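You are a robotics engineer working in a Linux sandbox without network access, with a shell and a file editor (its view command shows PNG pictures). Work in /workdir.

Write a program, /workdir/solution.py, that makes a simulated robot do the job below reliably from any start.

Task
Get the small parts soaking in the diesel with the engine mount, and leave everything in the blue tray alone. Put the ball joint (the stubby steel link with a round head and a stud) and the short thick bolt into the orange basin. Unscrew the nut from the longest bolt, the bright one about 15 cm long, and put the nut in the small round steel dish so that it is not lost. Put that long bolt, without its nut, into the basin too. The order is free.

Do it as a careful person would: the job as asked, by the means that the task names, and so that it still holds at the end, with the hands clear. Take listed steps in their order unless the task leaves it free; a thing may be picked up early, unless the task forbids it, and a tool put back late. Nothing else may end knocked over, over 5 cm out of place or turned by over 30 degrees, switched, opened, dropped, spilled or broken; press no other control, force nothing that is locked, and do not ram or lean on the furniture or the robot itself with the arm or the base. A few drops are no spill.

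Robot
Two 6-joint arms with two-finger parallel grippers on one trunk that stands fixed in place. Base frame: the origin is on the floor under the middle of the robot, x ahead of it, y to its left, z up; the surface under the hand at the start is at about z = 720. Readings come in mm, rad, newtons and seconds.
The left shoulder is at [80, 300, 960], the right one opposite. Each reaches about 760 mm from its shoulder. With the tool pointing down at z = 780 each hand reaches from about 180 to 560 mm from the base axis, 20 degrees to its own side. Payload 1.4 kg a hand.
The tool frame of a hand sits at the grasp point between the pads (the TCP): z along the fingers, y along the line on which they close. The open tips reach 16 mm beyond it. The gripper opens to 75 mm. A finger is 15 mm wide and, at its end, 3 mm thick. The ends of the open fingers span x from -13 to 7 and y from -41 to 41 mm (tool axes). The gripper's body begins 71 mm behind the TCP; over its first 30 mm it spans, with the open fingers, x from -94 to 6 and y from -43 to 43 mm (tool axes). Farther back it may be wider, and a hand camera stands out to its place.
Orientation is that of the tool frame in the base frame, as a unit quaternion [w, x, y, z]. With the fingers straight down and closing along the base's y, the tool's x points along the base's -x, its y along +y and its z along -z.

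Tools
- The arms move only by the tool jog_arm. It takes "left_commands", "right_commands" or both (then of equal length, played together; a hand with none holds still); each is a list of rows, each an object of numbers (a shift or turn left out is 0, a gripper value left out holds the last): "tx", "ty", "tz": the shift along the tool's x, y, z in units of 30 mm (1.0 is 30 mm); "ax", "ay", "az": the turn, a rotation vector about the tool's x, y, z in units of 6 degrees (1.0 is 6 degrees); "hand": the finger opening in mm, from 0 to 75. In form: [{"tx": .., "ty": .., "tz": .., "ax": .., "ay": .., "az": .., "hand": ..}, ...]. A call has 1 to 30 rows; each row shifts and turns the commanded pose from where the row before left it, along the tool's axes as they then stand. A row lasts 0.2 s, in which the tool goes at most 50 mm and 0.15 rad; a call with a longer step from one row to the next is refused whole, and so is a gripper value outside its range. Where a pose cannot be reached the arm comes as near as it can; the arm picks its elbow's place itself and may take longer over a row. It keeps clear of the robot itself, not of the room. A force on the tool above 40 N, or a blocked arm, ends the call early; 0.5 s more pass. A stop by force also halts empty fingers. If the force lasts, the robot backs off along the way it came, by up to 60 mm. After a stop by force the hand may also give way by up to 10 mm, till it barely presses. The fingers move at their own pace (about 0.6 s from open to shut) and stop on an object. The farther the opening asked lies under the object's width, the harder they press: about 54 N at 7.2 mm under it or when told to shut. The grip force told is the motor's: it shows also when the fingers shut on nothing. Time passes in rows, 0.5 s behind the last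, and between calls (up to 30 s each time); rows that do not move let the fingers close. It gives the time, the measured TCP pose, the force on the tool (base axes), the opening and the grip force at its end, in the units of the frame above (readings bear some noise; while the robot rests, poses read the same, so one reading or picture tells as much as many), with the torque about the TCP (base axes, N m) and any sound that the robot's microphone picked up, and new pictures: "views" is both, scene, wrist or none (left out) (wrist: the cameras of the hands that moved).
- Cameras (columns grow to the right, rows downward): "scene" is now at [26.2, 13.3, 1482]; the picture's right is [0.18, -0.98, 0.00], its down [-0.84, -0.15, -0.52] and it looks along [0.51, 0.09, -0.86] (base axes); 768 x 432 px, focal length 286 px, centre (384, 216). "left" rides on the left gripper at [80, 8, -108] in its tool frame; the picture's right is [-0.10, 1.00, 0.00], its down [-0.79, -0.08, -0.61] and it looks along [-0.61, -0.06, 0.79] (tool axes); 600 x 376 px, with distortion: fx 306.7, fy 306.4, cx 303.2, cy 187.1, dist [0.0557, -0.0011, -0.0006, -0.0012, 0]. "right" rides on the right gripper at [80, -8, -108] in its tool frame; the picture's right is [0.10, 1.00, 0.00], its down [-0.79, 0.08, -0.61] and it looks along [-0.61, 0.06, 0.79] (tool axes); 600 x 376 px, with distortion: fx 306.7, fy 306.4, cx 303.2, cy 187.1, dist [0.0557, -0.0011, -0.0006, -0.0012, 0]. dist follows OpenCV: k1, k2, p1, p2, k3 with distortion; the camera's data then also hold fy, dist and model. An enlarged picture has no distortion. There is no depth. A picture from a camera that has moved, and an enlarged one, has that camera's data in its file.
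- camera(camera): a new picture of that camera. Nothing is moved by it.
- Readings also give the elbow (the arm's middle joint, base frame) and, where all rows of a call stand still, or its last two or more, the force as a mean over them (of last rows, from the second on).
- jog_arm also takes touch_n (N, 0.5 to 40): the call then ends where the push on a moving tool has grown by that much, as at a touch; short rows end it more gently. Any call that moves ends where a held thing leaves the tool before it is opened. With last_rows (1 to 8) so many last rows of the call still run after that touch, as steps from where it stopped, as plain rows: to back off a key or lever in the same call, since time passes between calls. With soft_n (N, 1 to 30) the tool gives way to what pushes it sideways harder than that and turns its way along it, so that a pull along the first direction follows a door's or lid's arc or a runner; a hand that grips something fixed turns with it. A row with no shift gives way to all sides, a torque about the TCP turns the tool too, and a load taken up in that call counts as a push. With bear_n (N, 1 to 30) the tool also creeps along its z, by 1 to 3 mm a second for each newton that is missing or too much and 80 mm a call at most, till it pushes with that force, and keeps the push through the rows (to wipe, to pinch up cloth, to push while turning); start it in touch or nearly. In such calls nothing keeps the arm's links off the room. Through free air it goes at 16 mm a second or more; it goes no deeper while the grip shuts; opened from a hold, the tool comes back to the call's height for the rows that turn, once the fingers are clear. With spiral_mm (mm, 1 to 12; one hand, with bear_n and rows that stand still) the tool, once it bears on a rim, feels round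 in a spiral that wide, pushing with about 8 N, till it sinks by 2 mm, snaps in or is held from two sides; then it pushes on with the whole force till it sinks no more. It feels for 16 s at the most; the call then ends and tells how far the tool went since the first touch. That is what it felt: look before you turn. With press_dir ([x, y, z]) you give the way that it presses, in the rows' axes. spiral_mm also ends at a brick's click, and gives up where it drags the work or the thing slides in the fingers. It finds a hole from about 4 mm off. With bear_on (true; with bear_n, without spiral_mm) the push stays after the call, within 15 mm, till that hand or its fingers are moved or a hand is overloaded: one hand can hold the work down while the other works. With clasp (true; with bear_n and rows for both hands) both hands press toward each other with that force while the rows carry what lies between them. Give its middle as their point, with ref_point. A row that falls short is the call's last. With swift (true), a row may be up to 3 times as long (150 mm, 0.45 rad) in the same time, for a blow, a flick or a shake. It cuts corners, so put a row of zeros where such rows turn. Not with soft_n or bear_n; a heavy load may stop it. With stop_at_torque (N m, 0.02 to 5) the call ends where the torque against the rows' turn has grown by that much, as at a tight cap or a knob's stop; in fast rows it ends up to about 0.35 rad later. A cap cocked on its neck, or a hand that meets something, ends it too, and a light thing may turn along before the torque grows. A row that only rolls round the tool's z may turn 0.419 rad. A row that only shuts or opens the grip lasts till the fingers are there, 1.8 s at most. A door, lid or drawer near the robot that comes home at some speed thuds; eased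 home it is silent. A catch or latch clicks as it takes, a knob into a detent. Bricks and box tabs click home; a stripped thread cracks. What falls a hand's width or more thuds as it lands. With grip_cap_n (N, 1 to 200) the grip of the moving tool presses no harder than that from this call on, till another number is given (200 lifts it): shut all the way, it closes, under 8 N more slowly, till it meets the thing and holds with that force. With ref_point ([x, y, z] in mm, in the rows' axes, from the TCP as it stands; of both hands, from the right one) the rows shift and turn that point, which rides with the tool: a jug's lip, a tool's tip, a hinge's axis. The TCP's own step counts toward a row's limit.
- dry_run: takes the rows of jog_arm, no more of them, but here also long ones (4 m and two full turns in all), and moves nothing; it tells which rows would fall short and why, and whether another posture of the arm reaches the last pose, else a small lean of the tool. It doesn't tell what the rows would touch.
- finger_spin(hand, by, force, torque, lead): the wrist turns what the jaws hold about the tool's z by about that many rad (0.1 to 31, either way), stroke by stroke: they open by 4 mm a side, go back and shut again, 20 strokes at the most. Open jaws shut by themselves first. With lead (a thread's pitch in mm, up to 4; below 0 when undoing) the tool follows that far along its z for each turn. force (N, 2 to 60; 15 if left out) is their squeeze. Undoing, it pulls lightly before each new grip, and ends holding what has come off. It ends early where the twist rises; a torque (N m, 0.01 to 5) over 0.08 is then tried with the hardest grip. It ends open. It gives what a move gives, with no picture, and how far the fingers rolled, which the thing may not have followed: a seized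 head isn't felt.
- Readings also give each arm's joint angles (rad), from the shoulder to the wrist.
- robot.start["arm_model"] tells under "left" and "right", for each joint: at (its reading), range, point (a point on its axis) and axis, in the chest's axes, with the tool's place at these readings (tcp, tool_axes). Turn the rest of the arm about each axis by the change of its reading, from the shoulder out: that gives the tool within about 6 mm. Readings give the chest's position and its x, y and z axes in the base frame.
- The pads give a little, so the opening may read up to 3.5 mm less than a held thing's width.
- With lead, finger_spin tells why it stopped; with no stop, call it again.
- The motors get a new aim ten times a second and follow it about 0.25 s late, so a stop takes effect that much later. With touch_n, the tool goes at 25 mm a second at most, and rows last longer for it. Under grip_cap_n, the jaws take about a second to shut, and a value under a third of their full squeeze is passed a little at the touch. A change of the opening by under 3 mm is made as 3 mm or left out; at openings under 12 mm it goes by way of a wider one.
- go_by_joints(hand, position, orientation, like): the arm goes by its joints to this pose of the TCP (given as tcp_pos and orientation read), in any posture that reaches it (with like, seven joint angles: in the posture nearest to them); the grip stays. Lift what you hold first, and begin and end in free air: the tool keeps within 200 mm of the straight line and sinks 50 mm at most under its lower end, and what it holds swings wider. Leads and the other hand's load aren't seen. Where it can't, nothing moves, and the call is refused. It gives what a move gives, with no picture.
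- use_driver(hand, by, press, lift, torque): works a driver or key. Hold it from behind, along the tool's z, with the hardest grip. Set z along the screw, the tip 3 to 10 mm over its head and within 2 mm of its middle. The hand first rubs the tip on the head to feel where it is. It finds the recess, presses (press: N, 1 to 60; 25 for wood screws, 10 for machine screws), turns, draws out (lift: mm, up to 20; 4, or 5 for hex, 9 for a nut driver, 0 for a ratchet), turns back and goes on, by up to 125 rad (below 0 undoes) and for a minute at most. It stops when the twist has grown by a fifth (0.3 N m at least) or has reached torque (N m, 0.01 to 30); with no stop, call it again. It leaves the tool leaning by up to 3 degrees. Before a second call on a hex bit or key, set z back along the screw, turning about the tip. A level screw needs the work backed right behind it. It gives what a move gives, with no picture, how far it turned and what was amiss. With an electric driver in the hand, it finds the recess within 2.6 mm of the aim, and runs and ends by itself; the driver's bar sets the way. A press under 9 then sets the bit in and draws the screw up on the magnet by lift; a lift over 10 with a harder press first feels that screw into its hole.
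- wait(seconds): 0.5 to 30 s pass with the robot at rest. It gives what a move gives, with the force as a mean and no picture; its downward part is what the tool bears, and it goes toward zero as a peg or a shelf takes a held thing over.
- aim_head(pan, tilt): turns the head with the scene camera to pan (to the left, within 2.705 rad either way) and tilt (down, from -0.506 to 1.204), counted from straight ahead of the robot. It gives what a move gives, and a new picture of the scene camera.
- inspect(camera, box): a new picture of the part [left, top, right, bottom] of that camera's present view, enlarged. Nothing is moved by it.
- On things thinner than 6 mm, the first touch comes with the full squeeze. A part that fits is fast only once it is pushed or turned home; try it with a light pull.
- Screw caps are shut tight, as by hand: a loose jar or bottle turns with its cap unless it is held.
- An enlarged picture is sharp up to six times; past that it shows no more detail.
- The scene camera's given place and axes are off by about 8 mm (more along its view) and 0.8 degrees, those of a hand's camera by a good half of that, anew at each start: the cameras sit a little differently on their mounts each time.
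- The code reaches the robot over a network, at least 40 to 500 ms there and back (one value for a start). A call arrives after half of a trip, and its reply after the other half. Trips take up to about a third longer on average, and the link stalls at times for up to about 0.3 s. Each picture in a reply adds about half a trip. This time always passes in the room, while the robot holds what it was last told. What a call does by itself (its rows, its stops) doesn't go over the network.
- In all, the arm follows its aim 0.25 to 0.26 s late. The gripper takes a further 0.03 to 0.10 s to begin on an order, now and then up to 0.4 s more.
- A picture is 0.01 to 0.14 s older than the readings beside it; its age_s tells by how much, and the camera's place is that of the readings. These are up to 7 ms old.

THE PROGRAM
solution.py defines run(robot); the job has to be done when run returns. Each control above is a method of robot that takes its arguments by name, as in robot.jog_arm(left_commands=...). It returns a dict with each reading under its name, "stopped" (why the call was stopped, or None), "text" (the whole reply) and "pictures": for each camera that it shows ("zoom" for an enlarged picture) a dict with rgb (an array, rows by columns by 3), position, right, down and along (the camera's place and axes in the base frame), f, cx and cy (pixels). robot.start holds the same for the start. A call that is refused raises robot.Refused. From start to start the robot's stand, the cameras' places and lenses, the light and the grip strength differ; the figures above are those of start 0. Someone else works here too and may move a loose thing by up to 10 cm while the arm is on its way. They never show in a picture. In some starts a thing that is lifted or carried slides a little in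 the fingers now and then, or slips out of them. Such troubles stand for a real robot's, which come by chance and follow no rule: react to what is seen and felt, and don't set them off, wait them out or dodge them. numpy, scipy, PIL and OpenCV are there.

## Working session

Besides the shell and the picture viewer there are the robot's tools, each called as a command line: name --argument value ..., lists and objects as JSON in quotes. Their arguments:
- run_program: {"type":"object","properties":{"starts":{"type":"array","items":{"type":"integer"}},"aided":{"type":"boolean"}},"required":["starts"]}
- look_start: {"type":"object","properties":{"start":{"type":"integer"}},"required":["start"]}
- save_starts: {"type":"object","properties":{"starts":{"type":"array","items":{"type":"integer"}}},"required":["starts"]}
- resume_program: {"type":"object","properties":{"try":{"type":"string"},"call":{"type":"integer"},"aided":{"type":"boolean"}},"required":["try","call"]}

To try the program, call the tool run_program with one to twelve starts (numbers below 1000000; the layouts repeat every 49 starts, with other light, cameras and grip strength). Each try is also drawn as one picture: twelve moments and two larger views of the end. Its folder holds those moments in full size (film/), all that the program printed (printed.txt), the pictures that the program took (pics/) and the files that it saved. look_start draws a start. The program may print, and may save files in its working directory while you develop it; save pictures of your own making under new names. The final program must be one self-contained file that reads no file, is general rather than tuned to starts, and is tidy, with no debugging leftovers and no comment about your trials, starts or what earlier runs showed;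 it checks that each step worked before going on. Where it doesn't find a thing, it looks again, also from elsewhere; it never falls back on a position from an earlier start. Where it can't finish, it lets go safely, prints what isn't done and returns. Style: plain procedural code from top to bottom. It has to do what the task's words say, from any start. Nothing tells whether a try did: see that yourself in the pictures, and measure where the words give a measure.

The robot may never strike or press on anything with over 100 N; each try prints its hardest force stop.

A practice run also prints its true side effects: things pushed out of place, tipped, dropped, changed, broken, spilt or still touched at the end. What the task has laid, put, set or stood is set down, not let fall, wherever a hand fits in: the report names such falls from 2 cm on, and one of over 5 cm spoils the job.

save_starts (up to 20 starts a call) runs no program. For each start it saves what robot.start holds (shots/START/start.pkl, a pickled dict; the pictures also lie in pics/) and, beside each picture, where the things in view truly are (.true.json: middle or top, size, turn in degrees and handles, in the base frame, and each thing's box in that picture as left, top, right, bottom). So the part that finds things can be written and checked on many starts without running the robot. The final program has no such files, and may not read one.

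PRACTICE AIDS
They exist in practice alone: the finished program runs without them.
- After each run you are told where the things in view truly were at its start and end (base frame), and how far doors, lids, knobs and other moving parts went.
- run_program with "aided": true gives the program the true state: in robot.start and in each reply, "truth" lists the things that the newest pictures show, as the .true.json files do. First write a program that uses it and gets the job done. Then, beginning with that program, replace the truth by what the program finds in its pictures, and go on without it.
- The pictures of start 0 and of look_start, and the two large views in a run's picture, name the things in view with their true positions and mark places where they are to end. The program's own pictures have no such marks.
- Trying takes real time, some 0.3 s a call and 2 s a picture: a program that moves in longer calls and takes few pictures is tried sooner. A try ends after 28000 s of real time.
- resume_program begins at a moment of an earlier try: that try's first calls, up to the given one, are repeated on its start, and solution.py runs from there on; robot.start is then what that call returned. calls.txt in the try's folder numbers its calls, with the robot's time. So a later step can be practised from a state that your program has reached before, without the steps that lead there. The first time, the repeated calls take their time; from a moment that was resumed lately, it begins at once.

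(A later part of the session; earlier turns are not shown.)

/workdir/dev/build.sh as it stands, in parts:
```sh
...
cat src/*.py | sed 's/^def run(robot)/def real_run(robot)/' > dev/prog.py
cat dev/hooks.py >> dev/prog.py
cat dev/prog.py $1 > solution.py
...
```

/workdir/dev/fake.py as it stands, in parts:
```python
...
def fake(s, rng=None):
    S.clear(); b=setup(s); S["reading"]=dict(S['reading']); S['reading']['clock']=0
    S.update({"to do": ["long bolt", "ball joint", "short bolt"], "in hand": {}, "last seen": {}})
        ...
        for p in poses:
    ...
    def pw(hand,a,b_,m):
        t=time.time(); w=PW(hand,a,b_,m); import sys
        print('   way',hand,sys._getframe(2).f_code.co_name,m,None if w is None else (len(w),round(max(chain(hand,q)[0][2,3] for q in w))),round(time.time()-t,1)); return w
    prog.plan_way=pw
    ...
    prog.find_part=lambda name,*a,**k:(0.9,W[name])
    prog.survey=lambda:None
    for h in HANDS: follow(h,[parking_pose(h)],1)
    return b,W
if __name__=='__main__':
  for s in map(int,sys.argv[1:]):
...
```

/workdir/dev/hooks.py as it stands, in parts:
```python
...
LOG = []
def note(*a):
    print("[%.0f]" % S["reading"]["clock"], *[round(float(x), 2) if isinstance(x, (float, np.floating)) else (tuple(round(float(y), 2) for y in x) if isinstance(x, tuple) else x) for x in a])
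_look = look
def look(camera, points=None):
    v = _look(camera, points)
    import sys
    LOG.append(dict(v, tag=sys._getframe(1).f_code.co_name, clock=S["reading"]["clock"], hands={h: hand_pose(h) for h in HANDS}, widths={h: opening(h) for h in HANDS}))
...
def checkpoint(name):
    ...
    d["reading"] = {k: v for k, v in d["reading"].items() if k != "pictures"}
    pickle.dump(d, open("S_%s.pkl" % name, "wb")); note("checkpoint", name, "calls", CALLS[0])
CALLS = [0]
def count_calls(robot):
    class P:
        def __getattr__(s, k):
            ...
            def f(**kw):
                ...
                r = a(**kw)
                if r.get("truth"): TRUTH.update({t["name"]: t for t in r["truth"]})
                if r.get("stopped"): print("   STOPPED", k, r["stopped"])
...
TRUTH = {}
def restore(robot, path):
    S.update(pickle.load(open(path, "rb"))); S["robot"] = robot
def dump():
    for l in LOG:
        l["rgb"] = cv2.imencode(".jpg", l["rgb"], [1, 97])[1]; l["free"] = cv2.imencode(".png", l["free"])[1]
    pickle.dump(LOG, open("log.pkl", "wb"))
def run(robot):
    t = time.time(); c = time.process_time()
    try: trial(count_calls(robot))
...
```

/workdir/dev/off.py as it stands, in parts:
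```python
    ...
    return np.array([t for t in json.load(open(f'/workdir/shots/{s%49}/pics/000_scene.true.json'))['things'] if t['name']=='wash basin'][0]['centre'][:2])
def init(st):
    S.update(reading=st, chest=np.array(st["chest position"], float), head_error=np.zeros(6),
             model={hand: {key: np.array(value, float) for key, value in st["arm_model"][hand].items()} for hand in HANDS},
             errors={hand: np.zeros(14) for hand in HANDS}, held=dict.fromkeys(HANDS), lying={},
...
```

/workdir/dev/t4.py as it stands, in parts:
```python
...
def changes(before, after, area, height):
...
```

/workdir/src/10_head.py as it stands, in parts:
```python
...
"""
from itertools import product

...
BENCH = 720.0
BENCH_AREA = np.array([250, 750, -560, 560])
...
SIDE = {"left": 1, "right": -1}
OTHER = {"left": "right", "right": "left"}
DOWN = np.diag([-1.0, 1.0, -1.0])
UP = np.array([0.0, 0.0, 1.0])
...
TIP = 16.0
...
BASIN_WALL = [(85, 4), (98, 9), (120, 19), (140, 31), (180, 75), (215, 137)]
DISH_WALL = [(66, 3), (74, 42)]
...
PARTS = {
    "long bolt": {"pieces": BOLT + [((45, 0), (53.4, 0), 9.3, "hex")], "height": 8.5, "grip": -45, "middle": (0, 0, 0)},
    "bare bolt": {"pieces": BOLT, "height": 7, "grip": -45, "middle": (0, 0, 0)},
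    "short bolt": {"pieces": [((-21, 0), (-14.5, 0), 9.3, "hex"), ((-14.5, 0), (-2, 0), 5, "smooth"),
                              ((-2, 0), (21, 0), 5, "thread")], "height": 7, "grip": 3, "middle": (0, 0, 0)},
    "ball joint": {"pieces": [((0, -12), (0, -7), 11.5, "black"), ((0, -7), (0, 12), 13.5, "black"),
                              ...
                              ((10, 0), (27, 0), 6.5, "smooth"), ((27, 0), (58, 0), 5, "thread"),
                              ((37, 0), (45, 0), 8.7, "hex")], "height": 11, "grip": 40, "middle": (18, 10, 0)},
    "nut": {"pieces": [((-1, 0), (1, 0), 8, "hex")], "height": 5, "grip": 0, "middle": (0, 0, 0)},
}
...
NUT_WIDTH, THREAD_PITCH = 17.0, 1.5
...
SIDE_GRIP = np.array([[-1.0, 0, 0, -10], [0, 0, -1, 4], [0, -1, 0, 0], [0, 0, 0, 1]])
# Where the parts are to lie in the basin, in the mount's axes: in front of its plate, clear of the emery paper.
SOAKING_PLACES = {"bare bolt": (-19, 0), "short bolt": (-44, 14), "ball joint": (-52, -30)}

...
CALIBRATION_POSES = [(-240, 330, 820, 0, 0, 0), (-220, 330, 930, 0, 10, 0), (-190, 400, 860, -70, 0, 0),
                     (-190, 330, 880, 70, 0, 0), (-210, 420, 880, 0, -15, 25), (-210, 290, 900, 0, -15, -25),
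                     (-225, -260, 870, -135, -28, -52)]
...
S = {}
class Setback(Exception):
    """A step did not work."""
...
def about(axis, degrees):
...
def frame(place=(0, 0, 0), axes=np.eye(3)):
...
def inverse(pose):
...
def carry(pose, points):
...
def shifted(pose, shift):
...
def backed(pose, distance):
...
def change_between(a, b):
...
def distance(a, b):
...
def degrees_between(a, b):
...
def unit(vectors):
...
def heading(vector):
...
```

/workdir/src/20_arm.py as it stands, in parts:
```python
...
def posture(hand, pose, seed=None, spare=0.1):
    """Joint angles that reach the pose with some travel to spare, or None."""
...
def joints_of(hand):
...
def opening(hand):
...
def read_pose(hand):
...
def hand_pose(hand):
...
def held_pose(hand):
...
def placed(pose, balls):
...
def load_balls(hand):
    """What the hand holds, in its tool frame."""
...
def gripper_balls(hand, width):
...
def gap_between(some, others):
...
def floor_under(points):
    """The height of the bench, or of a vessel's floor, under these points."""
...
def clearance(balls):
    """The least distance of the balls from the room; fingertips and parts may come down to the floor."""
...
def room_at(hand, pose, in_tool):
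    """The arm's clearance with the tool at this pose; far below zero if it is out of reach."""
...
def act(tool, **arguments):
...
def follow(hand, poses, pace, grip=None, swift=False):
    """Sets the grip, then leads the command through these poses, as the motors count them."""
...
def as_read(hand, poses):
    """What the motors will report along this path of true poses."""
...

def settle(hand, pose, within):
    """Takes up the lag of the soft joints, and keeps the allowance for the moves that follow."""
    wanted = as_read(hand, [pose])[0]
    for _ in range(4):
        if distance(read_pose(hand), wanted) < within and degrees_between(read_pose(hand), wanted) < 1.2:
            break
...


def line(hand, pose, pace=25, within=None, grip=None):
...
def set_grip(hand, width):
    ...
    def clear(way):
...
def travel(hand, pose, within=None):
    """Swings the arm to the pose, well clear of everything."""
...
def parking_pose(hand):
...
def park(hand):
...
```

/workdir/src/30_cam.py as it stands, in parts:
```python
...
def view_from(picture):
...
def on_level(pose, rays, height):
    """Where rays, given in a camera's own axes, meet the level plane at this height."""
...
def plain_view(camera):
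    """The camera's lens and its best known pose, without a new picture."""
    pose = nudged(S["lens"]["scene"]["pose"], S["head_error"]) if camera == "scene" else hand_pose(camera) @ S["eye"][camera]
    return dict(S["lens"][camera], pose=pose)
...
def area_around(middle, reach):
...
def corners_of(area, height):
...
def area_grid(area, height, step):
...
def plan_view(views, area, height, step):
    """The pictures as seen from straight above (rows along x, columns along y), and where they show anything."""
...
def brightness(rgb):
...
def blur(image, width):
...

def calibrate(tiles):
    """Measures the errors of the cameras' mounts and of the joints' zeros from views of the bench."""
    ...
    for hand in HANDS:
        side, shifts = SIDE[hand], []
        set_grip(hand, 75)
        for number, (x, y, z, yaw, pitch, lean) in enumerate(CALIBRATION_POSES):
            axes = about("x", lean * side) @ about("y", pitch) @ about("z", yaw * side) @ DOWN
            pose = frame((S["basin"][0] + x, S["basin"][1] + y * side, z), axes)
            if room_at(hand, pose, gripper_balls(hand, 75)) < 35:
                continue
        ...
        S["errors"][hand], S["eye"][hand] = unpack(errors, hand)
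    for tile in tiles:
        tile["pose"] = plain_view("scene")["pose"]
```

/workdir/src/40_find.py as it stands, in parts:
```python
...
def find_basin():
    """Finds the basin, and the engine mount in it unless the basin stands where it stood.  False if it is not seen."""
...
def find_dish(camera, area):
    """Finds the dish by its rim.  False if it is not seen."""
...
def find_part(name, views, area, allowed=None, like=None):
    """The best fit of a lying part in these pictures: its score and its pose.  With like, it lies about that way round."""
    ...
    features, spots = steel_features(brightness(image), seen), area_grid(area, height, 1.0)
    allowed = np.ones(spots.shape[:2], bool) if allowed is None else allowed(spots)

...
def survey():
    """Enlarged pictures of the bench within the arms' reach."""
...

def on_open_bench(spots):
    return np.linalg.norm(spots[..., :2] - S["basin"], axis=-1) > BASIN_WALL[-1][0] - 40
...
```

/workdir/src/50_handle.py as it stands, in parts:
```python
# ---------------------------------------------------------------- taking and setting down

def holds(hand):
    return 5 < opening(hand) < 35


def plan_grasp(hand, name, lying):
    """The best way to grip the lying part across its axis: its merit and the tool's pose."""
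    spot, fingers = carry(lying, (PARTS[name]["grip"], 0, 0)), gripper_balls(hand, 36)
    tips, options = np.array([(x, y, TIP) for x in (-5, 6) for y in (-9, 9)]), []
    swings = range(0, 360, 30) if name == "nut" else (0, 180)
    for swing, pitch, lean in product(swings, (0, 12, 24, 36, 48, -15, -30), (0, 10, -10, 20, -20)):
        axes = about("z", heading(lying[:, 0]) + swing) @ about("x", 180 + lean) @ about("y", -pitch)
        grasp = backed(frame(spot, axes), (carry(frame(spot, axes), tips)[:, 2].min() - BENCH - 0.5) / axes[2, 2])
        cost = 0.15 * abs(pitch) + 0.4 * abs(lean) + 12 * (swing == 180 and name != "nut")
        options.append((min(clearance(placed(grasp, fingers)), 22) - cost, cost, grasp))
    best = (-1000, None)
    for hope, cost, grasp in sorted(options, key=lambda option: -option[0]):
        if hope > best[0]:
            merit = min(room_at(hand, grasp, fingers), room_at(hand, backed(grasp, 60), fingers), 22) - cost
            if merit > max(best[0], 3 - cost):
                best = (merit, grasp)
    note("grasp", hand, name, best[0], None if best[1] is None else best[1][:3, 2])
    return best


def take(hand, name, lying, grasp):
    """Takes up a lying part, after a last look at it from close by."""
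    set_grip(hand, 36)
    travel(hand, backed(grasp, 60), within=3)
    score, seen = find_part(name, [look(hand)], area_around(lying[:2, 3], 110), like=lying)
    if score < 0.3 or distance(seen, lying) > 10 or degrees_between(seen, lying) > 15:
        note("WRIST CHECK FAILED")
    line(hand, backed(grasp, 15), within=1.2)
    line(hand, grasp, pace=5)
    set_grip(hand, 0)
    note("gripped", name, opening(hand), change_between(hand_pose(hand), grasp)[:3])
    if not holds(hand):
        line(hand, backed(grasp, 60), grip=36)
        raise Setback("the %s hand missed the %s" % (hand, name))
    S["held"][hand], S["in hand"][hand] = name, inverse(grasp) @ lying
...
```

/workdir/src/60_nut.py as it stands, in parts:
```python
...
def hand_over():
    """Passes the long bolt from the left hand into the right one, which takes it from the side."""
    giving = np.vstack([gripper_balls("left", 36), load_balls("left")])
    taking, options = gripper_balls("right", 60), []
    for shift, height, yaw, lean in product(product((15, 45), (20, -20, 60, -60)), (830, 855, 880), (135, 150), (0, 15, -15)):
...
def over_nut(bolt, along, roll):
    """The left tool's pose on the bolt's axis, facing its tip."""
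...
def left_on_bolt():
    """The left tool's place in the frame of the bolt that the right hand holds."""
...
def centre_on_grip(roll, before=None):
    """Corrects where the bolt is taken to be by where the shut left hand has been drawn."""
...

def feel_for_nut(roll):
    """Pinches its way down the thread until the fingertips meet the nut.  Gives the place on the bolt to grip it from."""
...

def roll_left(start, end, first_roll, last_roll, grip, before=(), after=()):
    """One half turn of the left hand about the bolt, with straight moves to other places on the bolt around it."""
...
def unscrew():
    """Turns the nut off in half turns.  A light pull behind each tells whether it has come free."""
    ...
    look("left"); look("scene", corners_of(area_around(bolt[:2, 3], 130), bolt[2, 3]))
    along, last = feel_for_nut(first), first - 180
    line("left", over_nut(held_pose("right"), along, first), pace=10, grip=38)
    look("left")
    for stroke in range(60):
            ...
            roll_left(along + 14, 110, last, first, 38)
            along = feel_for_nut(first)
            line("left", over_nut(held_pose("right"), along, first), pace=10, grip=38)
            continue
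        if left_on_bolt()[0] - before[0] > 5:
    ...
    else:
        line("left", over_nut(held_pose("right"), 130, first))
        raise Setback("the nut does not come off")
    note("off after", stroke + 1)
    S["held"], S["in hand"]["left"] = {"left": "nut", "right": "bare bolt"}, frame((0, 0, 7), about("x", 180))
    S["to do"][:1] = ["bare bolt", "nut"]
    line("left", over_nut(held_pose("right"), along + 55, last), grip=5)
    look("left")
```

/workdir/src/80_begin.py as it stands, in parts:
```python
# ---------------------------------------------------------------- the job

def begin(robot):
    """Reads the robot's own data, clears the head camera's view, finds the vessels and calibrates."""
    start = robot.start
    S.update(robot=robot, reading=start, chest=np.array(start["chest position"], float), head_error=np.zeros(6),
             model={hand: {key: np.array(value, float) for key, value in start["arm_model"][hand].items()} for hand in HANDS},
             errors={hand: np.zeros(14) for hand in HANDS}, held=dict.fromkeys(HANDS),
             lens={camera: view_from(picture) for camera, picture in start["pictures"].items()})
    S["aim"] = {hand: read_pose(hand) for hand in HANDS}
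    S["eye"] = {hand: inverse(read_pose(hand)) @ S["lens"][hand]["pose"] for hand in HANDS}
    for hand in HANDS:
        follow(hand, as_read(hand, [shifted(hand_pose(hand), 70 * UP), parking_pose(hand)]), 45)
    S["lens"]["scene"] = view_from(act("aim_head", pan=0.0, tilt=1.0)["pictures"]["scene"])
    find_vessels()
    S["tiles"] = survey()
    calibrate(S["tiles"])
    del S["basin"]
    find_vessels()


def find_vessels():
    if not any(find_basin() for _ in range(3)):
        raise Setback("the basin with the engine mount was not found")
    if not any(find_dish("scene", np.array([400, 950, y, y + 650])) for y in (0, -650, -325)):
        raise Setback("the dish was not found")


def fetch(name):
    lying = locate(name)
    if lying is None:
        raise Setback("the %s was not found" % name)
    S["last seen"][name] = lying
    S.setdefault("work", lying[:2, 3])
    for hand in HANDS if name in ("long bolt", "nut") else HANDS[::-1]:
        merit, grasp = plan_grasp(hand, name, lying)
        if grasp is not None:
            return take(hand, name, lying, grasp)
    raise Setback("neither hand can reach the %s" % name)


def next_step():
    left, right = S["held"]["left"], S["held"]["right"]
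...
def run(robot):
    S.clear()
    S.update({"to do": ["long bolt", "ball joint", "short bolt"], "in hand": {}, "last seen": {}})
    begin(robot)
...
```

View /tmp/m.png

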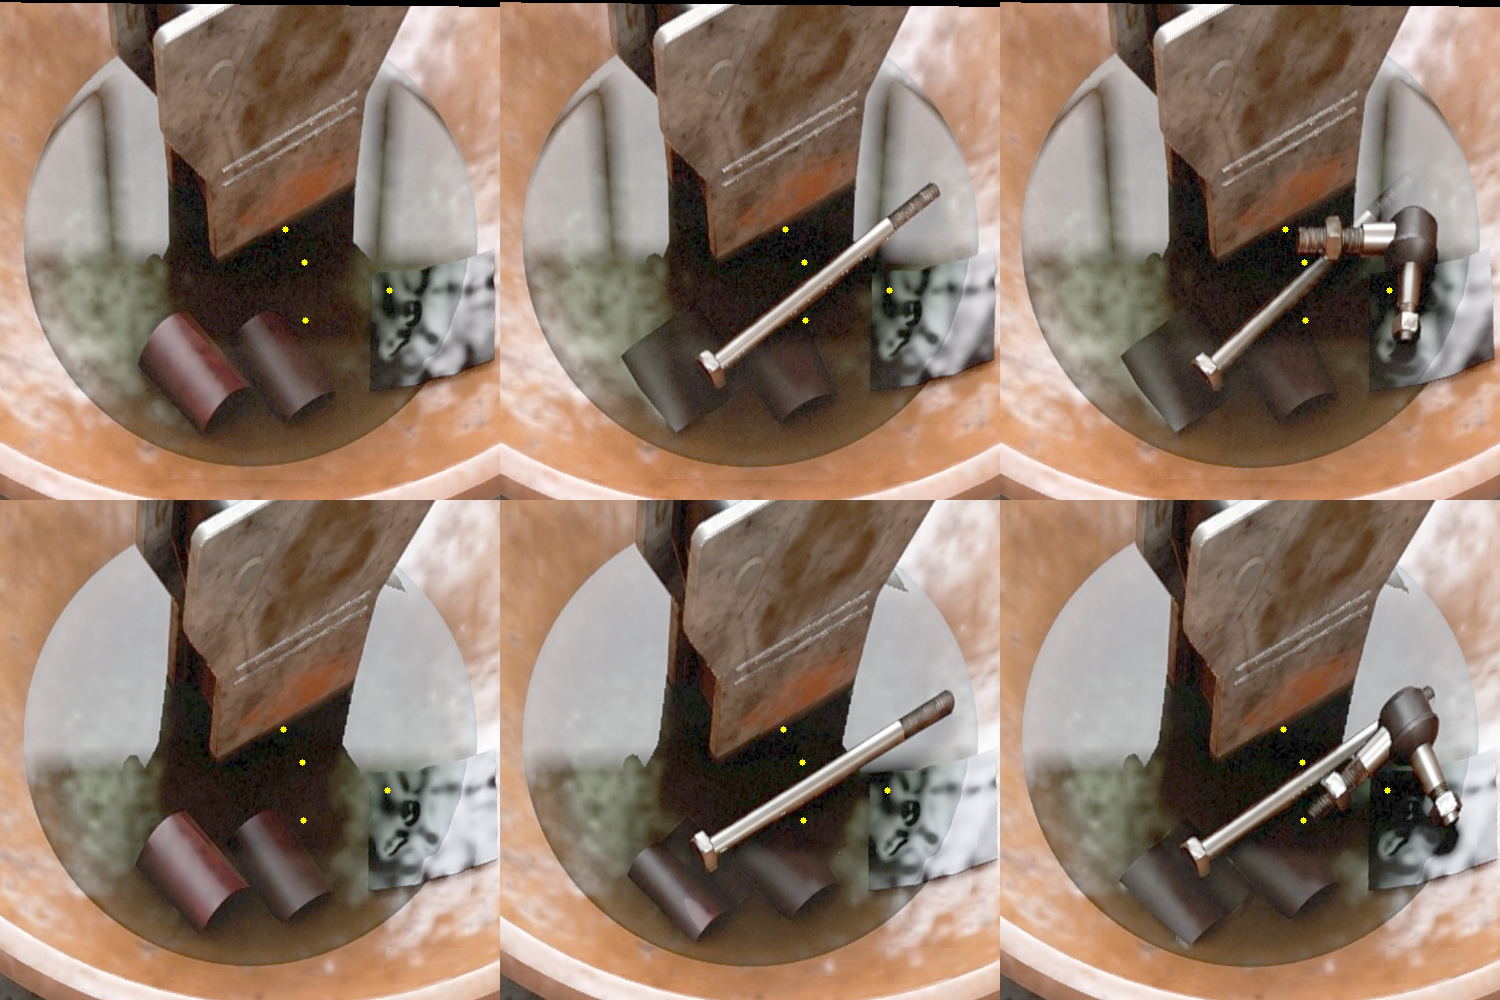

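```bash
cd /workdir; python3 - <<'E'
def sub(path, old, new, count=1):
    s=open(path).read(); assert old in s,(path,old); open(path,'w').write(s.replace(old,new,count))
def cut(path,a,b,new):
    s=open(path).read(); i=s.index(a); j=s.index(b,i) if b else len(s); open(path,'w').write(s[:i]+new+s[j:])
H='src/10_head.py'
sub(H,'from itertools import product','from collections import Counter\nfrom itertools import product')
sub(H,'SOAKING_PLACES = {"bare bolt": (-19, 0), "short bolt": (-44, 14), "ball joint": (-52, -30)}','SOAKING_PLACES = {"bare bolt": (-19, 5), "ball joint": (-58, -12), "short bolt": (-36, -60)}')
sub(H,'"height": 8.5, "grip": -45,','"height": 8.5, "grips": (-45, -10, 25),')
sub(H,'"height": 7, "grip": -45,','"height": 7, "grips": (-45, -10, 25),')
sub(H,'"height": 7, "grip": 3,','"height": 7, "grips": (3,),')
sub(H,'"height": 11, "grip": 40,','"height": 11, "grips": (40,),')
sub(H,'"height": 5, "grip": 0,','"height": 5, "grips": (0,),')
A='src/20_arm.py'
sub(A,'def settle(hand, pose, within):','def settle(hand, pose, within, tries=4):')
sub(A,'''    for _ in range(4):
        if distance(read_pose(hand), wanted) < within''','''    for _ in range(tries):
        if distance(read_pose(hand), wanted) < within''')
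F='src/40_find.py'
cut(F,'def on_open_bench',None,'''def changes(before, after, area):
    """How much two surveys differ around each spot of a plan view, and where that is not just from a thing that has gone."""
    old, new = (brightness(plan_view(views, area, BENCH + 8, 1)[0]) for views in (before, after))
    change, was, now = (blur(np.abs(blur(light, 1) - blur(light, 12)), 2.5) for light in (new - old, old, new))
    return change, (change > 0.15) & (blur(now, 3) > 0.7 * blur(was, 3))


def past_rim(spots, middle, wall):
    """How far outside a vessel's rim the head camera's lines of sight to these spots pass."""
    head, (radius, height) = plain_view("scene")["pose"], wall[-1]
    return np.linalg.norm(on_level(head, carry(inverse(head), spots), BENCH + height)[..., :2] - middle, axis=-1) - radius


def on_open_bench(spots):
    return ((past_rim(spots, S["basin"], BASIN_WALL) > 6) & (past_rim(spots, S["dish"], DISH_WALL) > 6)
            & (np.linalg.norm(spots[..., :2] - S["dish"], axis=-1) > DISH_WALL[-1][0] + 4))


def locate(name, tiles):
    """The pose of a part that lies on the bench, or None.  A part seen before is sought only where something is new."""
    spots = area_grid(BENCH_AREA, BENCH + 8, 1.0)
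    allowed = on_open_bench(spots)
    if name in S["located"]:
        lying, before = S["located"][name]
        change, new = changes(before, tiles, BENCH_AREA)
        if change[np.linalg.norm(spots - lying[:3, 3], axis=2) < 30].max() < 0.15:
            return lying
        allowed &= cv2.dilate((new & allowed).astype(np.uint8), np.ones((25, 25))) > 0
    if not allowed.any():
        return None
    score, lying = find_part(name, tiles, BENCH_AREA, allowed)
    return lying if score > 0.4 else None


def search_with_hands(name):
    """Looks for a part with the hands' cameras, from either side of the basin."""
    for hand in HANDS:
        pose = beside_basin(hand, -200, 340, 930, 35, 0, 0)
        if room_at(hand, pose, gripper_balls(hand, 75)) > 35:
            set_grip(hand, 75)
            travel(hand, pose)
            view, area = look(hand), area_around(S["basin"] + [-110, 300 * SIDE[hand]], 200)
            park(hand)
            spots = area_grid(area, BENCH, 1.0)
            apart = np.min([np.linalg.norm(spots[..., :2] - S[vessel], axis=2) for vessel in ("basin", "dish")], axis=0)
            score, lying = find_part(name, [view], area, apart > BASIN_WALL[0][0])
            if score > (0.5 if name == "ball joint" else 0.7):
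                return lying
    return None


def new_in_basin(before, after):
    area = area_around(S["basin"], BASIN_WALL[3][0])
    inside = np.linalg.norm(area_grid(area, BENCH, 1.0)[..., :2] - S["basin"], axis=2) < BASIN_WALL[3][0]
    count = (changes(before, after, area)[1] & inside).sum()
    note("new in basin", count)
    return count > 100


def nut_in_dish():
    """Whether a dark spot of a nut's size lies on the dish's bright floor."""
    area = area_around(S["dish"], 80)
    image, _ = plan_view([look("scene", corners_of(area, BENCH))], area, BENCH + 5, 1)
    spots = area_grid(area, BENCH + 5, 1.0)
    floor = ((np.linalg.norm(spots[..., :2] - S["dish"], axis=2) < DISH_WALL[0][0] - 5)
             & (past_rim(spots, S["dish"], DISH_WALL) < -6) & (past_rim(spots, S["basin"], BASIN_WALL) > 12))
    light = brightness(image)
    dark = blur(np.clip(np.median(light[floor]) - light, 0, 1) * floor, 4).max() if floor.any() else 0
    note("dark in dish", dark)
    return dark > 0.15
''')
sub(F,'allowed = np.ones(spots.shape[:2], bool) if allowed is None else allowed(spots)','allowed = np.ones(spots.shape[:2], bool) if allowed is None else allowed')
C='src/30_cam.py'
sub(C,'''def calibrate(tiles):''','''def beside_basin(hand, x, y, z, yaw, pitch, lean):
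    """A tool pose on the hand's own side of the basin."""
    side = SIDE[hand]
    return frame((S["basin"][0] + x, S["basin"][1] + y * side, z),
                 about("x", lean * side) @ about("y", pitch) @ about("z", yaw * side) @ DOWN)


def calibrate(tiles):''')
sub(C,'''        side, shifts = SIDE[hand], []
''','''        shifts = []
''')
sub(C,'''        for number, (x, y, z, yaw, pitch, lean) in enumerate(CALIBRATION_POSES):
            axes = about("x", lean * side) @ about("y", pitch) @ about("z", yaw * side) @ DOWN
            pose = frame((S["basin"][0] + x, S["basin"][1] + y * side, z), axes)
''','''        for pose in (beside_basin(hand, *place) for place in CALIBRATION_POSES):
''')
sub(C,'''    for tile in tiles:
        tile["pose"] = plain_view("scene")["pose"]
''','')
open('src/50_handle.py','w').write('''# ---------------------------------------------------------------- taking and setting down

def holds(hand):
    return 5 < opening(hand) < 35


def plan_grasp(hand, name, lying):
    """The best way to grip the lying part across its axis: the tool's pose, or None."""
    fingers, tips = gripper_balls(hand, 36), np.array([(x, y, TIP) for x in (-5, 6) for y in (-9, 9)])
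    swings, grips, options = range(0, 360, 30) if name == "nut" else (0, 180), PARTS[name]["grips"], []
    for grip, swing, pitch, lean in product(grips, swings, (0, 12, 24, 36, 48, -15, -30), (0, 10, -10, 20, -20, 30, -30)):
        axes = about("z", heading(lying[:, 0]) + swing) @ about("x", 180 + lean) @ about("y", -pitch)
        grasp = frame(carry(lying, (grip, 0, 0)), axes)
        grasp = backed(grasp, (carry(grasp, tips)[:, 2].min() - BENCH - 0.5) / axes[2, 2])
        cost = 0.15 * abs(pitch) + 0.4 * abs(lean) + 12 * (swing == 180 and name != "nut") + 14 * (grip != grips[0])
        options.append((min(clearance(placed(grasp, fingers)), 22) - cost, cost, grasp))
    best = (-1000, None)
    for hope, cost, grasp in sorted(options, key=lambda option: -option[0]):
        if hope > best[0]:
            merit = min(room_at(hand, grasp, fingers), room_at(hand, backed(grasp, 60), fingers), 22) - cost
            if merit > max(best[0], 3 - cost):
                best = (merit, grasp)
    note("grasp", hand, name, best[0], None if best[1] is None else best[1][:3, 2])
    return best[1]


def take(hand, name, lying, grasp):
    """Takes up a lying part, after a last look at it from close by."""
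    set_grip(hand, 36)
    travel(hand, backed(grasp, 60), within=3)
    score, seen = find_part(name, [look(hand)], area_around(lying[:2, 3], 110), like=lying)
    if (score < 0.35 or distance(seen, lying) > 8 or degrees_between(seen, lying) > 15) and S["doubted"] is not lying:
        S["doubted"] = lying
        raise Setback("the %s is not where it was" % name)
    line(hand, backed(grasp, 15), within=1.2)
    line(hand, grasp, pace=5)
    settle(hand, grasp, 3, tries=2)
    note("at grasp", change_between(hand_pose(hand), grasp)[:3])
    if not 5 < set_grip(hand, 0) < 24:
        line(hand, backed(grasp, 60), grip=36)
        raise Setback("the %s hand missed the %s" % (hand, name))
    note("gripped", name, opening(hand), change_between(hand_pose(hand), grasp)[:3])
    S["held"][hand], S["in hand"][hand] = name, inverse(grasp) @ lying
    line(hand, shifted(grasp, (5, 0, 22)), pace=8)


def plan_release(hand, spots, yaws):
    """The best way to lay the held part at one of the spots (x, y, cost): the tool's pose and its way out."""
    name = S["held"][hand]
    in_tool = np.vstack([gripper_balls(hand, opening(hand) + 14), load_balls(hand)])
    from_middle = inverse(S["in hand"][hand] @ frame(PARTS[name]["middle"]))
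    pitches = {"long bolt": (0, 2, -2), "bare bolt": (0, 2, -2), "nut": range(-50, 51, 10)}.get(name, (0, 15, -15, 30, -30))
    options = []
    for yaw, pitch, roll in product(yaws, pitches, range(0, 360, 10)):
        turned = frame(axes=about("z", yaw) @ about("y", pitch) @ about("x", roll)) @ from_middle
        for x, y, cost in spots if turned[2, 2] < -0.45 else ():
            balls = placed(shifted(turned, (x, y, 0)), in_tool)
            level = (floor_under(balls) + balls[:, 3] - balls[:, 2]).max() + 1.5
            crowding = max([0] + [4 - gap_between(balls + [0, 0, level, 0], laid) for laid in S["laid"]])
            for height in level, level + 7:
                gap = min(clearance(balls + [0, 0, height, 0]), 18)
                merit = gap - cost - 0.7 * (height + crowding) - 6 * turned[2, 2]
                options.append((merit, gap, shifted(turned, (x, y, height))))
    for merit, gap, tool in sorted(options, key=lambda option: -option[0]):
        if gap > 3 and room_at(hand, tool, in_tool) > gap - 3:
            for away in unit(np.outer((0, 1, 4), UP) - tool[:3, 2]):
                if min(room_at(hand, shifted(tool, step * away), in_tool) for step in (30, 60, 90)) > gap - 3:
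                    note("release", hand, name, "gap", gap, "middle", carry(tool @ inverse(from_middle), (0, 0, 0)),
                         "axis", (tool @ inverse(from_middle))[:3, 0], "z", tool[:3, 2], "away", away)
                    return tool, away
    raise Setback("the %s hand has no way to set the %s down" % (hand, name))


def set_down(hand, tool, away):
    """Lowers the held part from the start of its way in, lets go and comes out again."""
    line(hand, shifted(tool, 12 * away), pace=15, within=2)
    line(hand, tool, pace=5)
    settle(hand, tool, 4, tries=2)
    if not holds(hand):
        raise Setback("the %s is no longer in the %s hand" % (S["held"][hand], hand))
    note("at release", change_between(hand_pose(hand), tool)[:3])
    set_grip(hand, opening(hand) + 14)
    S["held"][hand] = None
    line(hand, shifted(tool, 90 * away), pace=12)


def put_in_basin(hand):
    name, planned_for = S["held"][hand], None
    for _ in range(4):
        if not find_basin() and planned_for is None:
            raise Setback("the basin is not to be seen")
        if S["basin"] is planned_for:
            laid = placed(tool, load_balls(hand))
            set_down(hand, tool, away)
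            S["laid"].append(laid)
            return
        planned_for = S["basin"]
        spots = [(*carry(S["mount"], (*np.add(SOAKING_PLACES[name], shift), 0))[:2], 0.5 * np.hypot(*shift))
                 for shift in ((0, 0), (-6, 0), (-14, 0), (-4, 12), (-4, -12))]
        turns = (90, -90, 84, -84, 96, -96) if name == "bare bolt" else range(0, 360, 15)
        tool, away = plan_release(hand, spots, heading(S["mount"][:, 0]) + np.array(turns))
        travel(hand, shifted(tool, 90 * away), within=4)
    raise Setback("the basin keeps moving")


def put_in_dish(hand):
    for _ in range(4):
        planned_for = S["dish"]
        inward = unit(S["model"][hand]["point"][0][:2] - planned_for)
        spots = [(*(planned_for + shift * inward), 0.1 * abs(shift)) for shift in (0, 15, -15, -30)]
        tool, away = plan_release(hand, spots, heading(inward) + np.arange(0, 360, 20))
        travel(hand, shifted(tool, 90 * away), within=4)
        if not (find_dish(hand, area_around(planned_for, 200)) or find_dish("scene", area_around(planned_for, 200))):
            raise Setback("the dish is not to be seen")
        if np.linalg.norm(S["dish"] - planned_for) < 10:
            return set_down(hand, tool, away)
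    raise Setback("the dish keeps moving")


def put_back(hand):
    """Lays the held part on the free bench, where both hands reach it, its tip towards the robot."""
    spots = [(*(S["work"] + shift), 0.05 * np.hypot(*shift)) for shift in product((15, 45), (0, -50, 50))]
    tool, away = plan_release(hand, spots, range(120, 241, 15))
    travel(hand, shifted(tool, 90 * away), within=4)
    set_down(hand, tool, away)


''')
N='src/60_nut.py'
cut(N,'def feel_for_nut','def roll_left','''def feel_for_nut(first):
    """Pinches its way down the thread, from two sides in turn, until the fingertips meet the nut; then opens around it."""
    for step, along in enumerate(range(84, 43, -5)):
        roll = first - 90 * (step % 2)
        line("left", over_nut(held_pose("right"), along, roll), pace=10, within=1.5, grip=38)
        width = set_grip("left", 7)
        note("feel", along, width, left_on_bolt())
        if width > 8.2:
            centre_on_grip(roll)
        if width > NUT_WIDTH - 3.5 and step > 0:
            along = left_on_bolt()[0] - 10
            line("left", over_nut(held_pose("right"), along, first), pace=10, grip=38)
            return along
    raise Setback("the nut was not felt on the bolt")


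''')
sub(N,'''    along, last = feel_for_nut(first), first - 180
    line("left", over_nut(held_pose("right"), along, first), pace=10, grip=38)
''','''    along, last = feel_for_nut(first), first - 180
''')
sub(N,'''            along = feel_for_nut(first)
            line("left", over_nut(held_pose("right"), along, first), pace=10, grip=38)
''','''            along = feel_for_nut(first)
''')
sub(N,'''        line("left", over_nut(held_pose("right"), 130, first))
        raise Setback("the nut does not come off")''','''        raise Setback("the nut does not come off")''')
sub(N,'''frame((0, 0, 7), about("x", 180))
    S["to do"][:1] = ["bare bolt", "nut"]
    line("left", over_nut(held_pose("right"), along + 55, last), grip=5)''','''frame((0, 0, 5), about("x", 180))
    S["to do"] = ["nut", "bare bolt"] + [name for name in S["to do"] if name != "long bolt"]
    S["located"]["nut"] = S["located"]["bare bolt"] = S["located"]["long bolt"]
    line("left", over_nut(held_pose("right"), along + 55, last), grip=0)''')
sub(N,'''    giving = np.vstack([gripper_balls("left", 36), load_balls("left")])
''','''    if S["in hand"]["left"][0, 0] < 0 or inverse(S["in hand"]["left"])[0, 3] > -30:
        return put_back("left")
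    giving = np.vstack([gripper_balls("left", 36), load_balls("left")])
''')
open('src/80_begin.py','w').write('''# ---------------------------------------------------------------- the job

def read_start(robot):
    start = robot.start
    S.clear()
    S.update({"robot": robot, "reading": start, "chest": np.array(start["chest position"], float),
              "model": {hand: {key: np.array(value, float) for key, value in start["arm_model"][hand].items()} for hand in HANDS},
              "lens": {camera: view_from(picture) for camera, picture in start["pictures"].items()},
              "errors": {hand: np.zeros(14) for hand in HANDS}, "head error": np.zeros(6),
              "to do": ["long bolt", "ball joint", "short bolt"], "held": dict.fromkeys(HANDS), "in hand": {},
              "located": {}, "doubted": None, "laid": []})
    S["aim"] = {hand: read_pose(hand) for hand in HANDS}
    S["eye"] = {hand: inverse(read_pose(hand)) @ S["lens"][hand]["pose"] for hand in HANDS}


def find_vessels():
    if not any(find_basin() for _ in range(3)):
        raise Setback("the basin with the engine mount was not found")
    if not any(find_dish("scene", np.array([400, 950, y, y + 650])) for y in (0, -650, -325)):
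        raise Setback("the dish was not found")


def prepare():
    """Clears the head camera's view, finds the vessels and calibrates."""
    for hand in HANDS:
        follow(hand, as_read(hand, [shifted(hand_pose(hand), 70 * UP), parking_pose(hand)]), 45)
    S["lens"]["scene"] = view_from(act("aim_head", pan=0.0, tilt=1.0)["pictures"]["scene"])
    find_vessels()
    calibrate(survey())
    del S["basin"]


def fetch(name):
    """Looks the bench over with both hands parked, and takes the part up unless it has arrived where it belongs."""
    for hand in HANDS:
        park(hand)
    find_vessels()
    tiles = survey()
    lying = locate(name, tiles)
    if lying is None and name in S["located"]:
        if nut_in_dish() if name == "nut" else name in SOAKING_PLACES and new_in_basin(S["located"][name][1], tiles):
            return S["to do"].remove(name)
    if lying is None:
        lying = search_with_hands(name)
    if lying is None:
        raise Setback("the %s was not found" % name)
    S["located"][name] = lying, tiles
    S.setdefault("work", S["basin"] + [-213, 270])
    for hand in HANDS if name in ("long bolt", "bare bolt", "nut") else HANDS[::-1]:
        grasp = plan_grasp(hand, name, lying)
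        if grasp is not None:
            return take(hand, name, lying, grasp)
    raise Setback("neither hand can reach the %s" % name)


def next_step(name):
    left, right = S["held"]["left"], S["held"]["right"]
    if left == "nut":
        put_in_dish("left")
    elif right in SOAKING_PLACES:
        park("left")
        put_in_basin("right")
    elif right == "long bolt" and np.abs(S["in hand"]["right"] @ SIDE_GRIP - np.eye(4))[:3, :3].max() < 0.1:
        unscrew()
    elif left in ("long bolt", "bare bolt"):
        hand_over()
    elif left or right:
        put_back("left" if left else "right")
    else:
        fetch(name)


def recover():
    """After a setback: feels what the hands still hold, draws the empty ones back, and lays the long bolt down to begin it anew."""
    for hand in HANDS:
        if S["held"][hand] and set_grip(hand, 0) < 5:
            print("the %s has slipped from the %s hand" % (S["held"][hand], hand))
            S["held"][hand] = None
    for hand in HANDS:
        away = backed(hand_pose(hand), 55)
        if not S["held"][hand] and distance(away, parking_pose(hand)) > 100 and posture(hand, away, joints_of(hand)) is not None:
            line(hand, away, pace=12, grip=38)
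    for hand in HANDS:
        if S["held"][hand] == "long bolt":
            park(OTHER[hand])
            put_back(hand)


def work():
    """Goes from step to step until each part is done or has met with too many setbacks."""
    setbacks, upset = Counter(), False
    while any(setbacks[name] < 7 for name in S["to do"]):
        name = S["held"]["left"] or S["held"]["right"] or next(name for name in S["to do"] if setbacks[name] < 7)
        setbacks[name] += 0.1
        if setbacks[name] > 12:
            break
        try:
            if upset:
                recover()
            elif setbacks[name] > 7 and name in S["held"].values():
                put_back("left" if S["held"]["left"] else "right")
            else:
                next_step(name)
            upset = False
            checkpoint("s%d" % CALLS[0])
        except Setback as setback:
            print(setback)
            look("scene"); look("left"); look("right")
            setbacks[name] += 1
            upset = True


def run(robot):
    read_start(robot)
    try:
        prepare()
        work()
        for hand in HANDS:
            if S["held"][hand]:
                put_back(hand)
            park(hand)
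    except Setback as setback:
        print(setback)
    print("Not done: " + ", ".join(S["to do"]) if S["to do"] else "All done.")
''')
import re
for p in ('src/30_cam.py',):
    s=open(p).read().replace('S["head_error"]','S["head error"]'); open(p,'w').write(s)
s=open('dev/off.py').read().replace("init(st):\n","init(st):\n    S['head error']=np.zeros(6)\n"); open('dev/off.py','w').write(s)
s=open('dev/hooks.py').read()
s=s.replace('''    print("[%.0f]" % S["reading"]["clock"], *[round(float(x), 2) if isinstance(x, (float, np.floating)) else (tuple(round(float(y), 2) for y in x) if isinstance(x, tuple) else x) for x in a])''',
'''    _print("[%.0f]" % S["reading"]["clock"], *[round(float(x), 2) if isinstance(x, (float, np.floating)) else (tuple(round(float(y), 2) for y in x) if isinstance(x, tuple) else x) for x in a], file=NOTES[0], flush=True)
import builtins, sys
_print = builtins.print
NOTES = [sys.stdout]
def print(*a):
    if NOTES[0] is not sys.stdout: note("!!", *a)
    if not str(a[0]).startswith("   "): _print(*[str(x)[:70] for x in a])''')
s=s.replace('''    t = time.time(); c''','''    NOTES[0] = open("notes.txt", "w")
    t = time.time(); c''')
s=s.replace('''    pickle.dump(d, open("S_%s.pkl" % name, "wb"))''','''    d["located"] = {k: (p, [LOG_INDEX(t) for t in tiles]) for k, (p, tiles) in d["located"].items()}
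    pickle.dump(d, open("S_%s.pkl" % name, "wb"))''')
s=s.replace('''    v = _look(camera, points)
''','''    v = _look(camera, points); v["index"] = len(LOG)
''')
s=s.replace('''CALLS = [0]''','''LOG_INDEX = lambda t: t["index"]
CALLS = [0]''')
s=s.replace('''    S.update(pickle.load(open(path, "rb"))); S["robot"] = robot''','''    S.update(pickle.load(open(path, "rb"))); S["robot"] = robot
    import os
    L = pickle.load(open(os.path.dirname(path) + "/log.pkl", "rb"))
    un = lambda l: dict(l, rgb=cv2.imdecode(l["rgb"], 1), free=cv2.imdecode(l["free"], 0))
    S["located"] = {k: (p, [un(L[i]) for i in tiles]) for k, (p, tiles) in S.get("located", {}).items()}
    if robot: S["reading"] = robot.wait(seconds=0.5)''')
s=s.replace('''if r.get("truth"): TRUTH.update({t["name"]: t for t in r["truth"]})''','''for t in r.get("truth") or []:
                    p = t.get("centre") or t.get("middle")
                    if p and t["name"] in ("ball joint", "wash basin", "thick short bolt", "longest bolt", "bolt nut", "steel parts dish", "engine mount"):
                        if t["name"] not in TRUTH or np.abs(np.subtract(p, TRUTH[t["name"]])).max() > 1.5: note("   truth", t["name"], p, t.get("turn_deg", t.get("yaw", "")))
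                        TRUTH[t["name"]] = p''')
open('dev/hooks.py','w').write(s)
E
dev/build.sh dev/full.py; python3 -c "
import json; t=json.load(open('shots/0/pics/000_scene.true.json'))['things'][0]; print(t)"
cd dev; python3 - <<'E'
s=open('fake.py').read()
s=s.replace('''"in hand": {}, "last seen": {}})''','''"in hand": {}, "located": {}, "laid": [], "doubted": None})''')
s=s.replace("    prog.survey=lambda:None\n","    prog.survey=lambda:None\n    prog.locate=lambda n,t:None if n in S['located'] else W[n]\n    prog.nut_in_dish=lambda:True; prog.new_in_basin=lambda *a:True\n")
s=s.replace("next_step()","next_step(S['to do'][0])")
s=s.replace("print('   way'","m<45 and print('   way'")
open('fake.py','w').write(s)
E
python3 fake.py 0 1 2 3 4 5 | grep -v "^gripped\|^at \|^feel\|^0 \|^travel\|^passed\|^off\|^grasp"
```

```text
{'name': 'ball joint', 'centre': [406.0, -353.0, 730.0], 'size': [28.0, 71.0, 24.0], 'yaw': -90.0, 'tilt': 5, 'foot_top_z': [715.0, 745.0], 'box': [534, 252, 546, 277]}
----- 0 [ 590. -100.]
handover 35 [396.24 220.1  830.  ] [0.71 0.71 0.  ] [ 0.15 -0.15 -0.98]
unscrew at 32 [392. 190. 865.] [-0.12  0.12  0.98] 75
release left nut gap 18 middle [620.  220.  735.6] axis [-0.93  0.13 -0.34] z [ 0.34 -0.05 -0.94] away [-0.34  0.05  0.94]
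release right bare bolt gap 14.38 middle [ 568.92 -132.17  740.74] axis [-0.5   0.87 -0.03] z [ 0.31  0.14 -0.94] away [-0.31 -0.14  0.94]
release right ball joint gap 18 middle [ 555.77 -159.39  753.28] axis [-0.26  0.97  0.  ] z [ 0.38 -0.11 -0.92] away [-0.38  0.11  0.92]
release right short bolt gap 17.11 middle [ 598.82 -189.96  739.45] axis [-0.48  0.84 -0.26] z [ 0.58 -0.38 -0.72] away [-0.31  0.2   0.93]
36.96987581253052
----- 1 [640.   0.]
handover 35 [446.24 320.1  855.  ] [0.71 0.71 0.  ] [ 0.15 -0.15 -0.98]
unscrew at 32 [442. 290. 865.] [-0.12  0.12  0.98] 45
release left nut gap 18 middle [670.   320.   735.56] axis [-0.87 -0.03 -0.5 ] z [ 0.5   0.02 -0.87] away [-0.5  -0.02  0.87]
release right bare bolt gap 14.83 middle [618.92 -32.17 742.38] axis [-0.41  0.91 -0.03] z [ 0.47  0.18 -0.87] away [-0.47 -0.18  0.87]
release right ball joint gap 16.85 middle [605.77 -59.39 749.27] axis [ 0.48 -0.84  0.26] z [ 0.31  0.14 -0.94] away [-0.31 -0.14  0.94]
release right short bolt gap 17.11 middle [648.82 -89.96 739.45] axis [-0.48  0.84 -0.26] z [ 0.58 -0.38 -0.72] away [-0.31  0.2   0.93]
40.041377782821655
----- 2 [590. -50.]
handover 35 [396.24 270.1  830.  ] [0.71 0.71 0.  ] [ 0.15 -0.15 -0.98]
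unscrew at 32 [392. 240. 865.] [-0.12  0.12  0.98] 60
release left nut gap 18 middle [620.  270.  735.6] axis [-0.94  0.05 -0.34] z [ 0.34 -0.02 -0.94] away [-0.34  0.02  0.94]
release right bare bolt gap 14.39 middle [568.92 -82.17 740.75] axis [-0.5   0.87 -0.03] z [ 0.31  0.14 -0.94] away [-0.31 -0.14  0.94]
release right ball joint gap 18 middle [ 555.77 -109.39  753.28] axis [-0.26  0.97  0.  ] z [ 0.38 -0.11 -0.92] away [-0.38  0.11  0.92]
release right short bolt gap 17.11 middle [ 598.82 -139.96  739.45] axis [-0.48  0.84 -0.26] z [ 0.58 -0.38 -0.72] away [-0.31  0.2   0.93]
36.925673961639404
----- 3 [690. -50.]
handover 35 [496.24 270.1  830.  ] [0.71 0.71 0.  ] [ 0.33  0.03 -0.94]
unscrew at 32 [492. 240. 865.] [-0.24  0.24  0.94] 60
release left nut gap 14.13 middle [705.02 270.68 735.29] axis [-0.77  0.03 -0.64] z [ 0.64 -0.03 -0.77] away [-0.64  0.03  0.77]
release right bare bolt gap 14.93 middle [668.92 -82.17 742.26] axis [-0.41  0.91 -0.03] z [ 0.47  0.18 -0.87] away [-0.47 -0.18  0.87]
release right ball joint gap 17.98 middle [ 650.57 -112.39  750.1 ] axis [ 0.48 -0.84  0.26] z [ 0.31  0.14 -0.94] away [-0.31 -0.14  0.94]
release right short bolt gap 13.09 middle [ 698.82 -139.96  745.3 ] axis [-0.   -0.87  0.5 ] z [ 0.59  0.   -0.81] away [-0.59 -0.    0.81]
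49.5790958404541
----- 4 [ 640. -100.]
handover 35 [446.24 220.1  830.  ] [0.71 0.71 0.  ] [ 0.15 -0.15 -0.98]
unscrew at 32 [442. 190. 865.] [-0.12  0.12  0.98] 75
release left nut gap 18 middle [670.   220.   735.29] axis [-0.76  0.1  -0.64] z [ 0.64 -0.08 -0.77] away [-0.64  0.08  0.77]
release right bare bolt gap 14.37 middle [ 618.92 -132.17  740.87] axis [ 0.5  -0.87 -0.03] z [ 0.28  0.2  -0.94] away [-0.28 -0.2   0.94]
release right ball joint gap 18 middle [ 605.77 -159.39  753.28] axis [-0.26  0.97  0.  ] z [ 0.38 -0.11 -0.92] away [-0.38  0.11  0.92]
release right short bolt gap 17.11 middle [ 648.82 -189.96  739.45] axis [-0.48  0.84 -0.26] z [ 0.58 -0.38 -0.72] away [-0.31  0.2   0.93]
41.24192810058594
----- 5 [640. -50.]
handover 35 [446.24 270.1  830.  ] [0.71 0.71 0.  ] [ 0.15 -0.15 -0.98]
unscrew at 32 [442. 240. 865.] [-0.12  0.12  0.98] 60
release left nut gap 18 middle [670.   270.   735.29] axis [-0.77  0.04 -0.64] z [ 0.64 -0.03 -0.77] away [-0.64  0.03  0.77]
release right bare bolt gap 14.38 middle [618.92 -82.17 740.72] axis [-0.5   0.87 -0.03] z [ 0.31  0.14 -0.94] away [-0.31 -0.14  0.94]
release right ball joint gap 18 middle [ 605.77 -109.39  753.28] axis [-0.26  0.97  0.  ] z [ 0.38 -0.11 -0.92] away [-0.38  0.11  0.92]
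release right short bolt gap 17.11 middle [ 648.82 -139.96  739.45] axis [-0.48  0.84 -0.26] z [ 0.58 -0.38 -0.72] away [-0.31  0.2   0.93]
37.24851369857788
```

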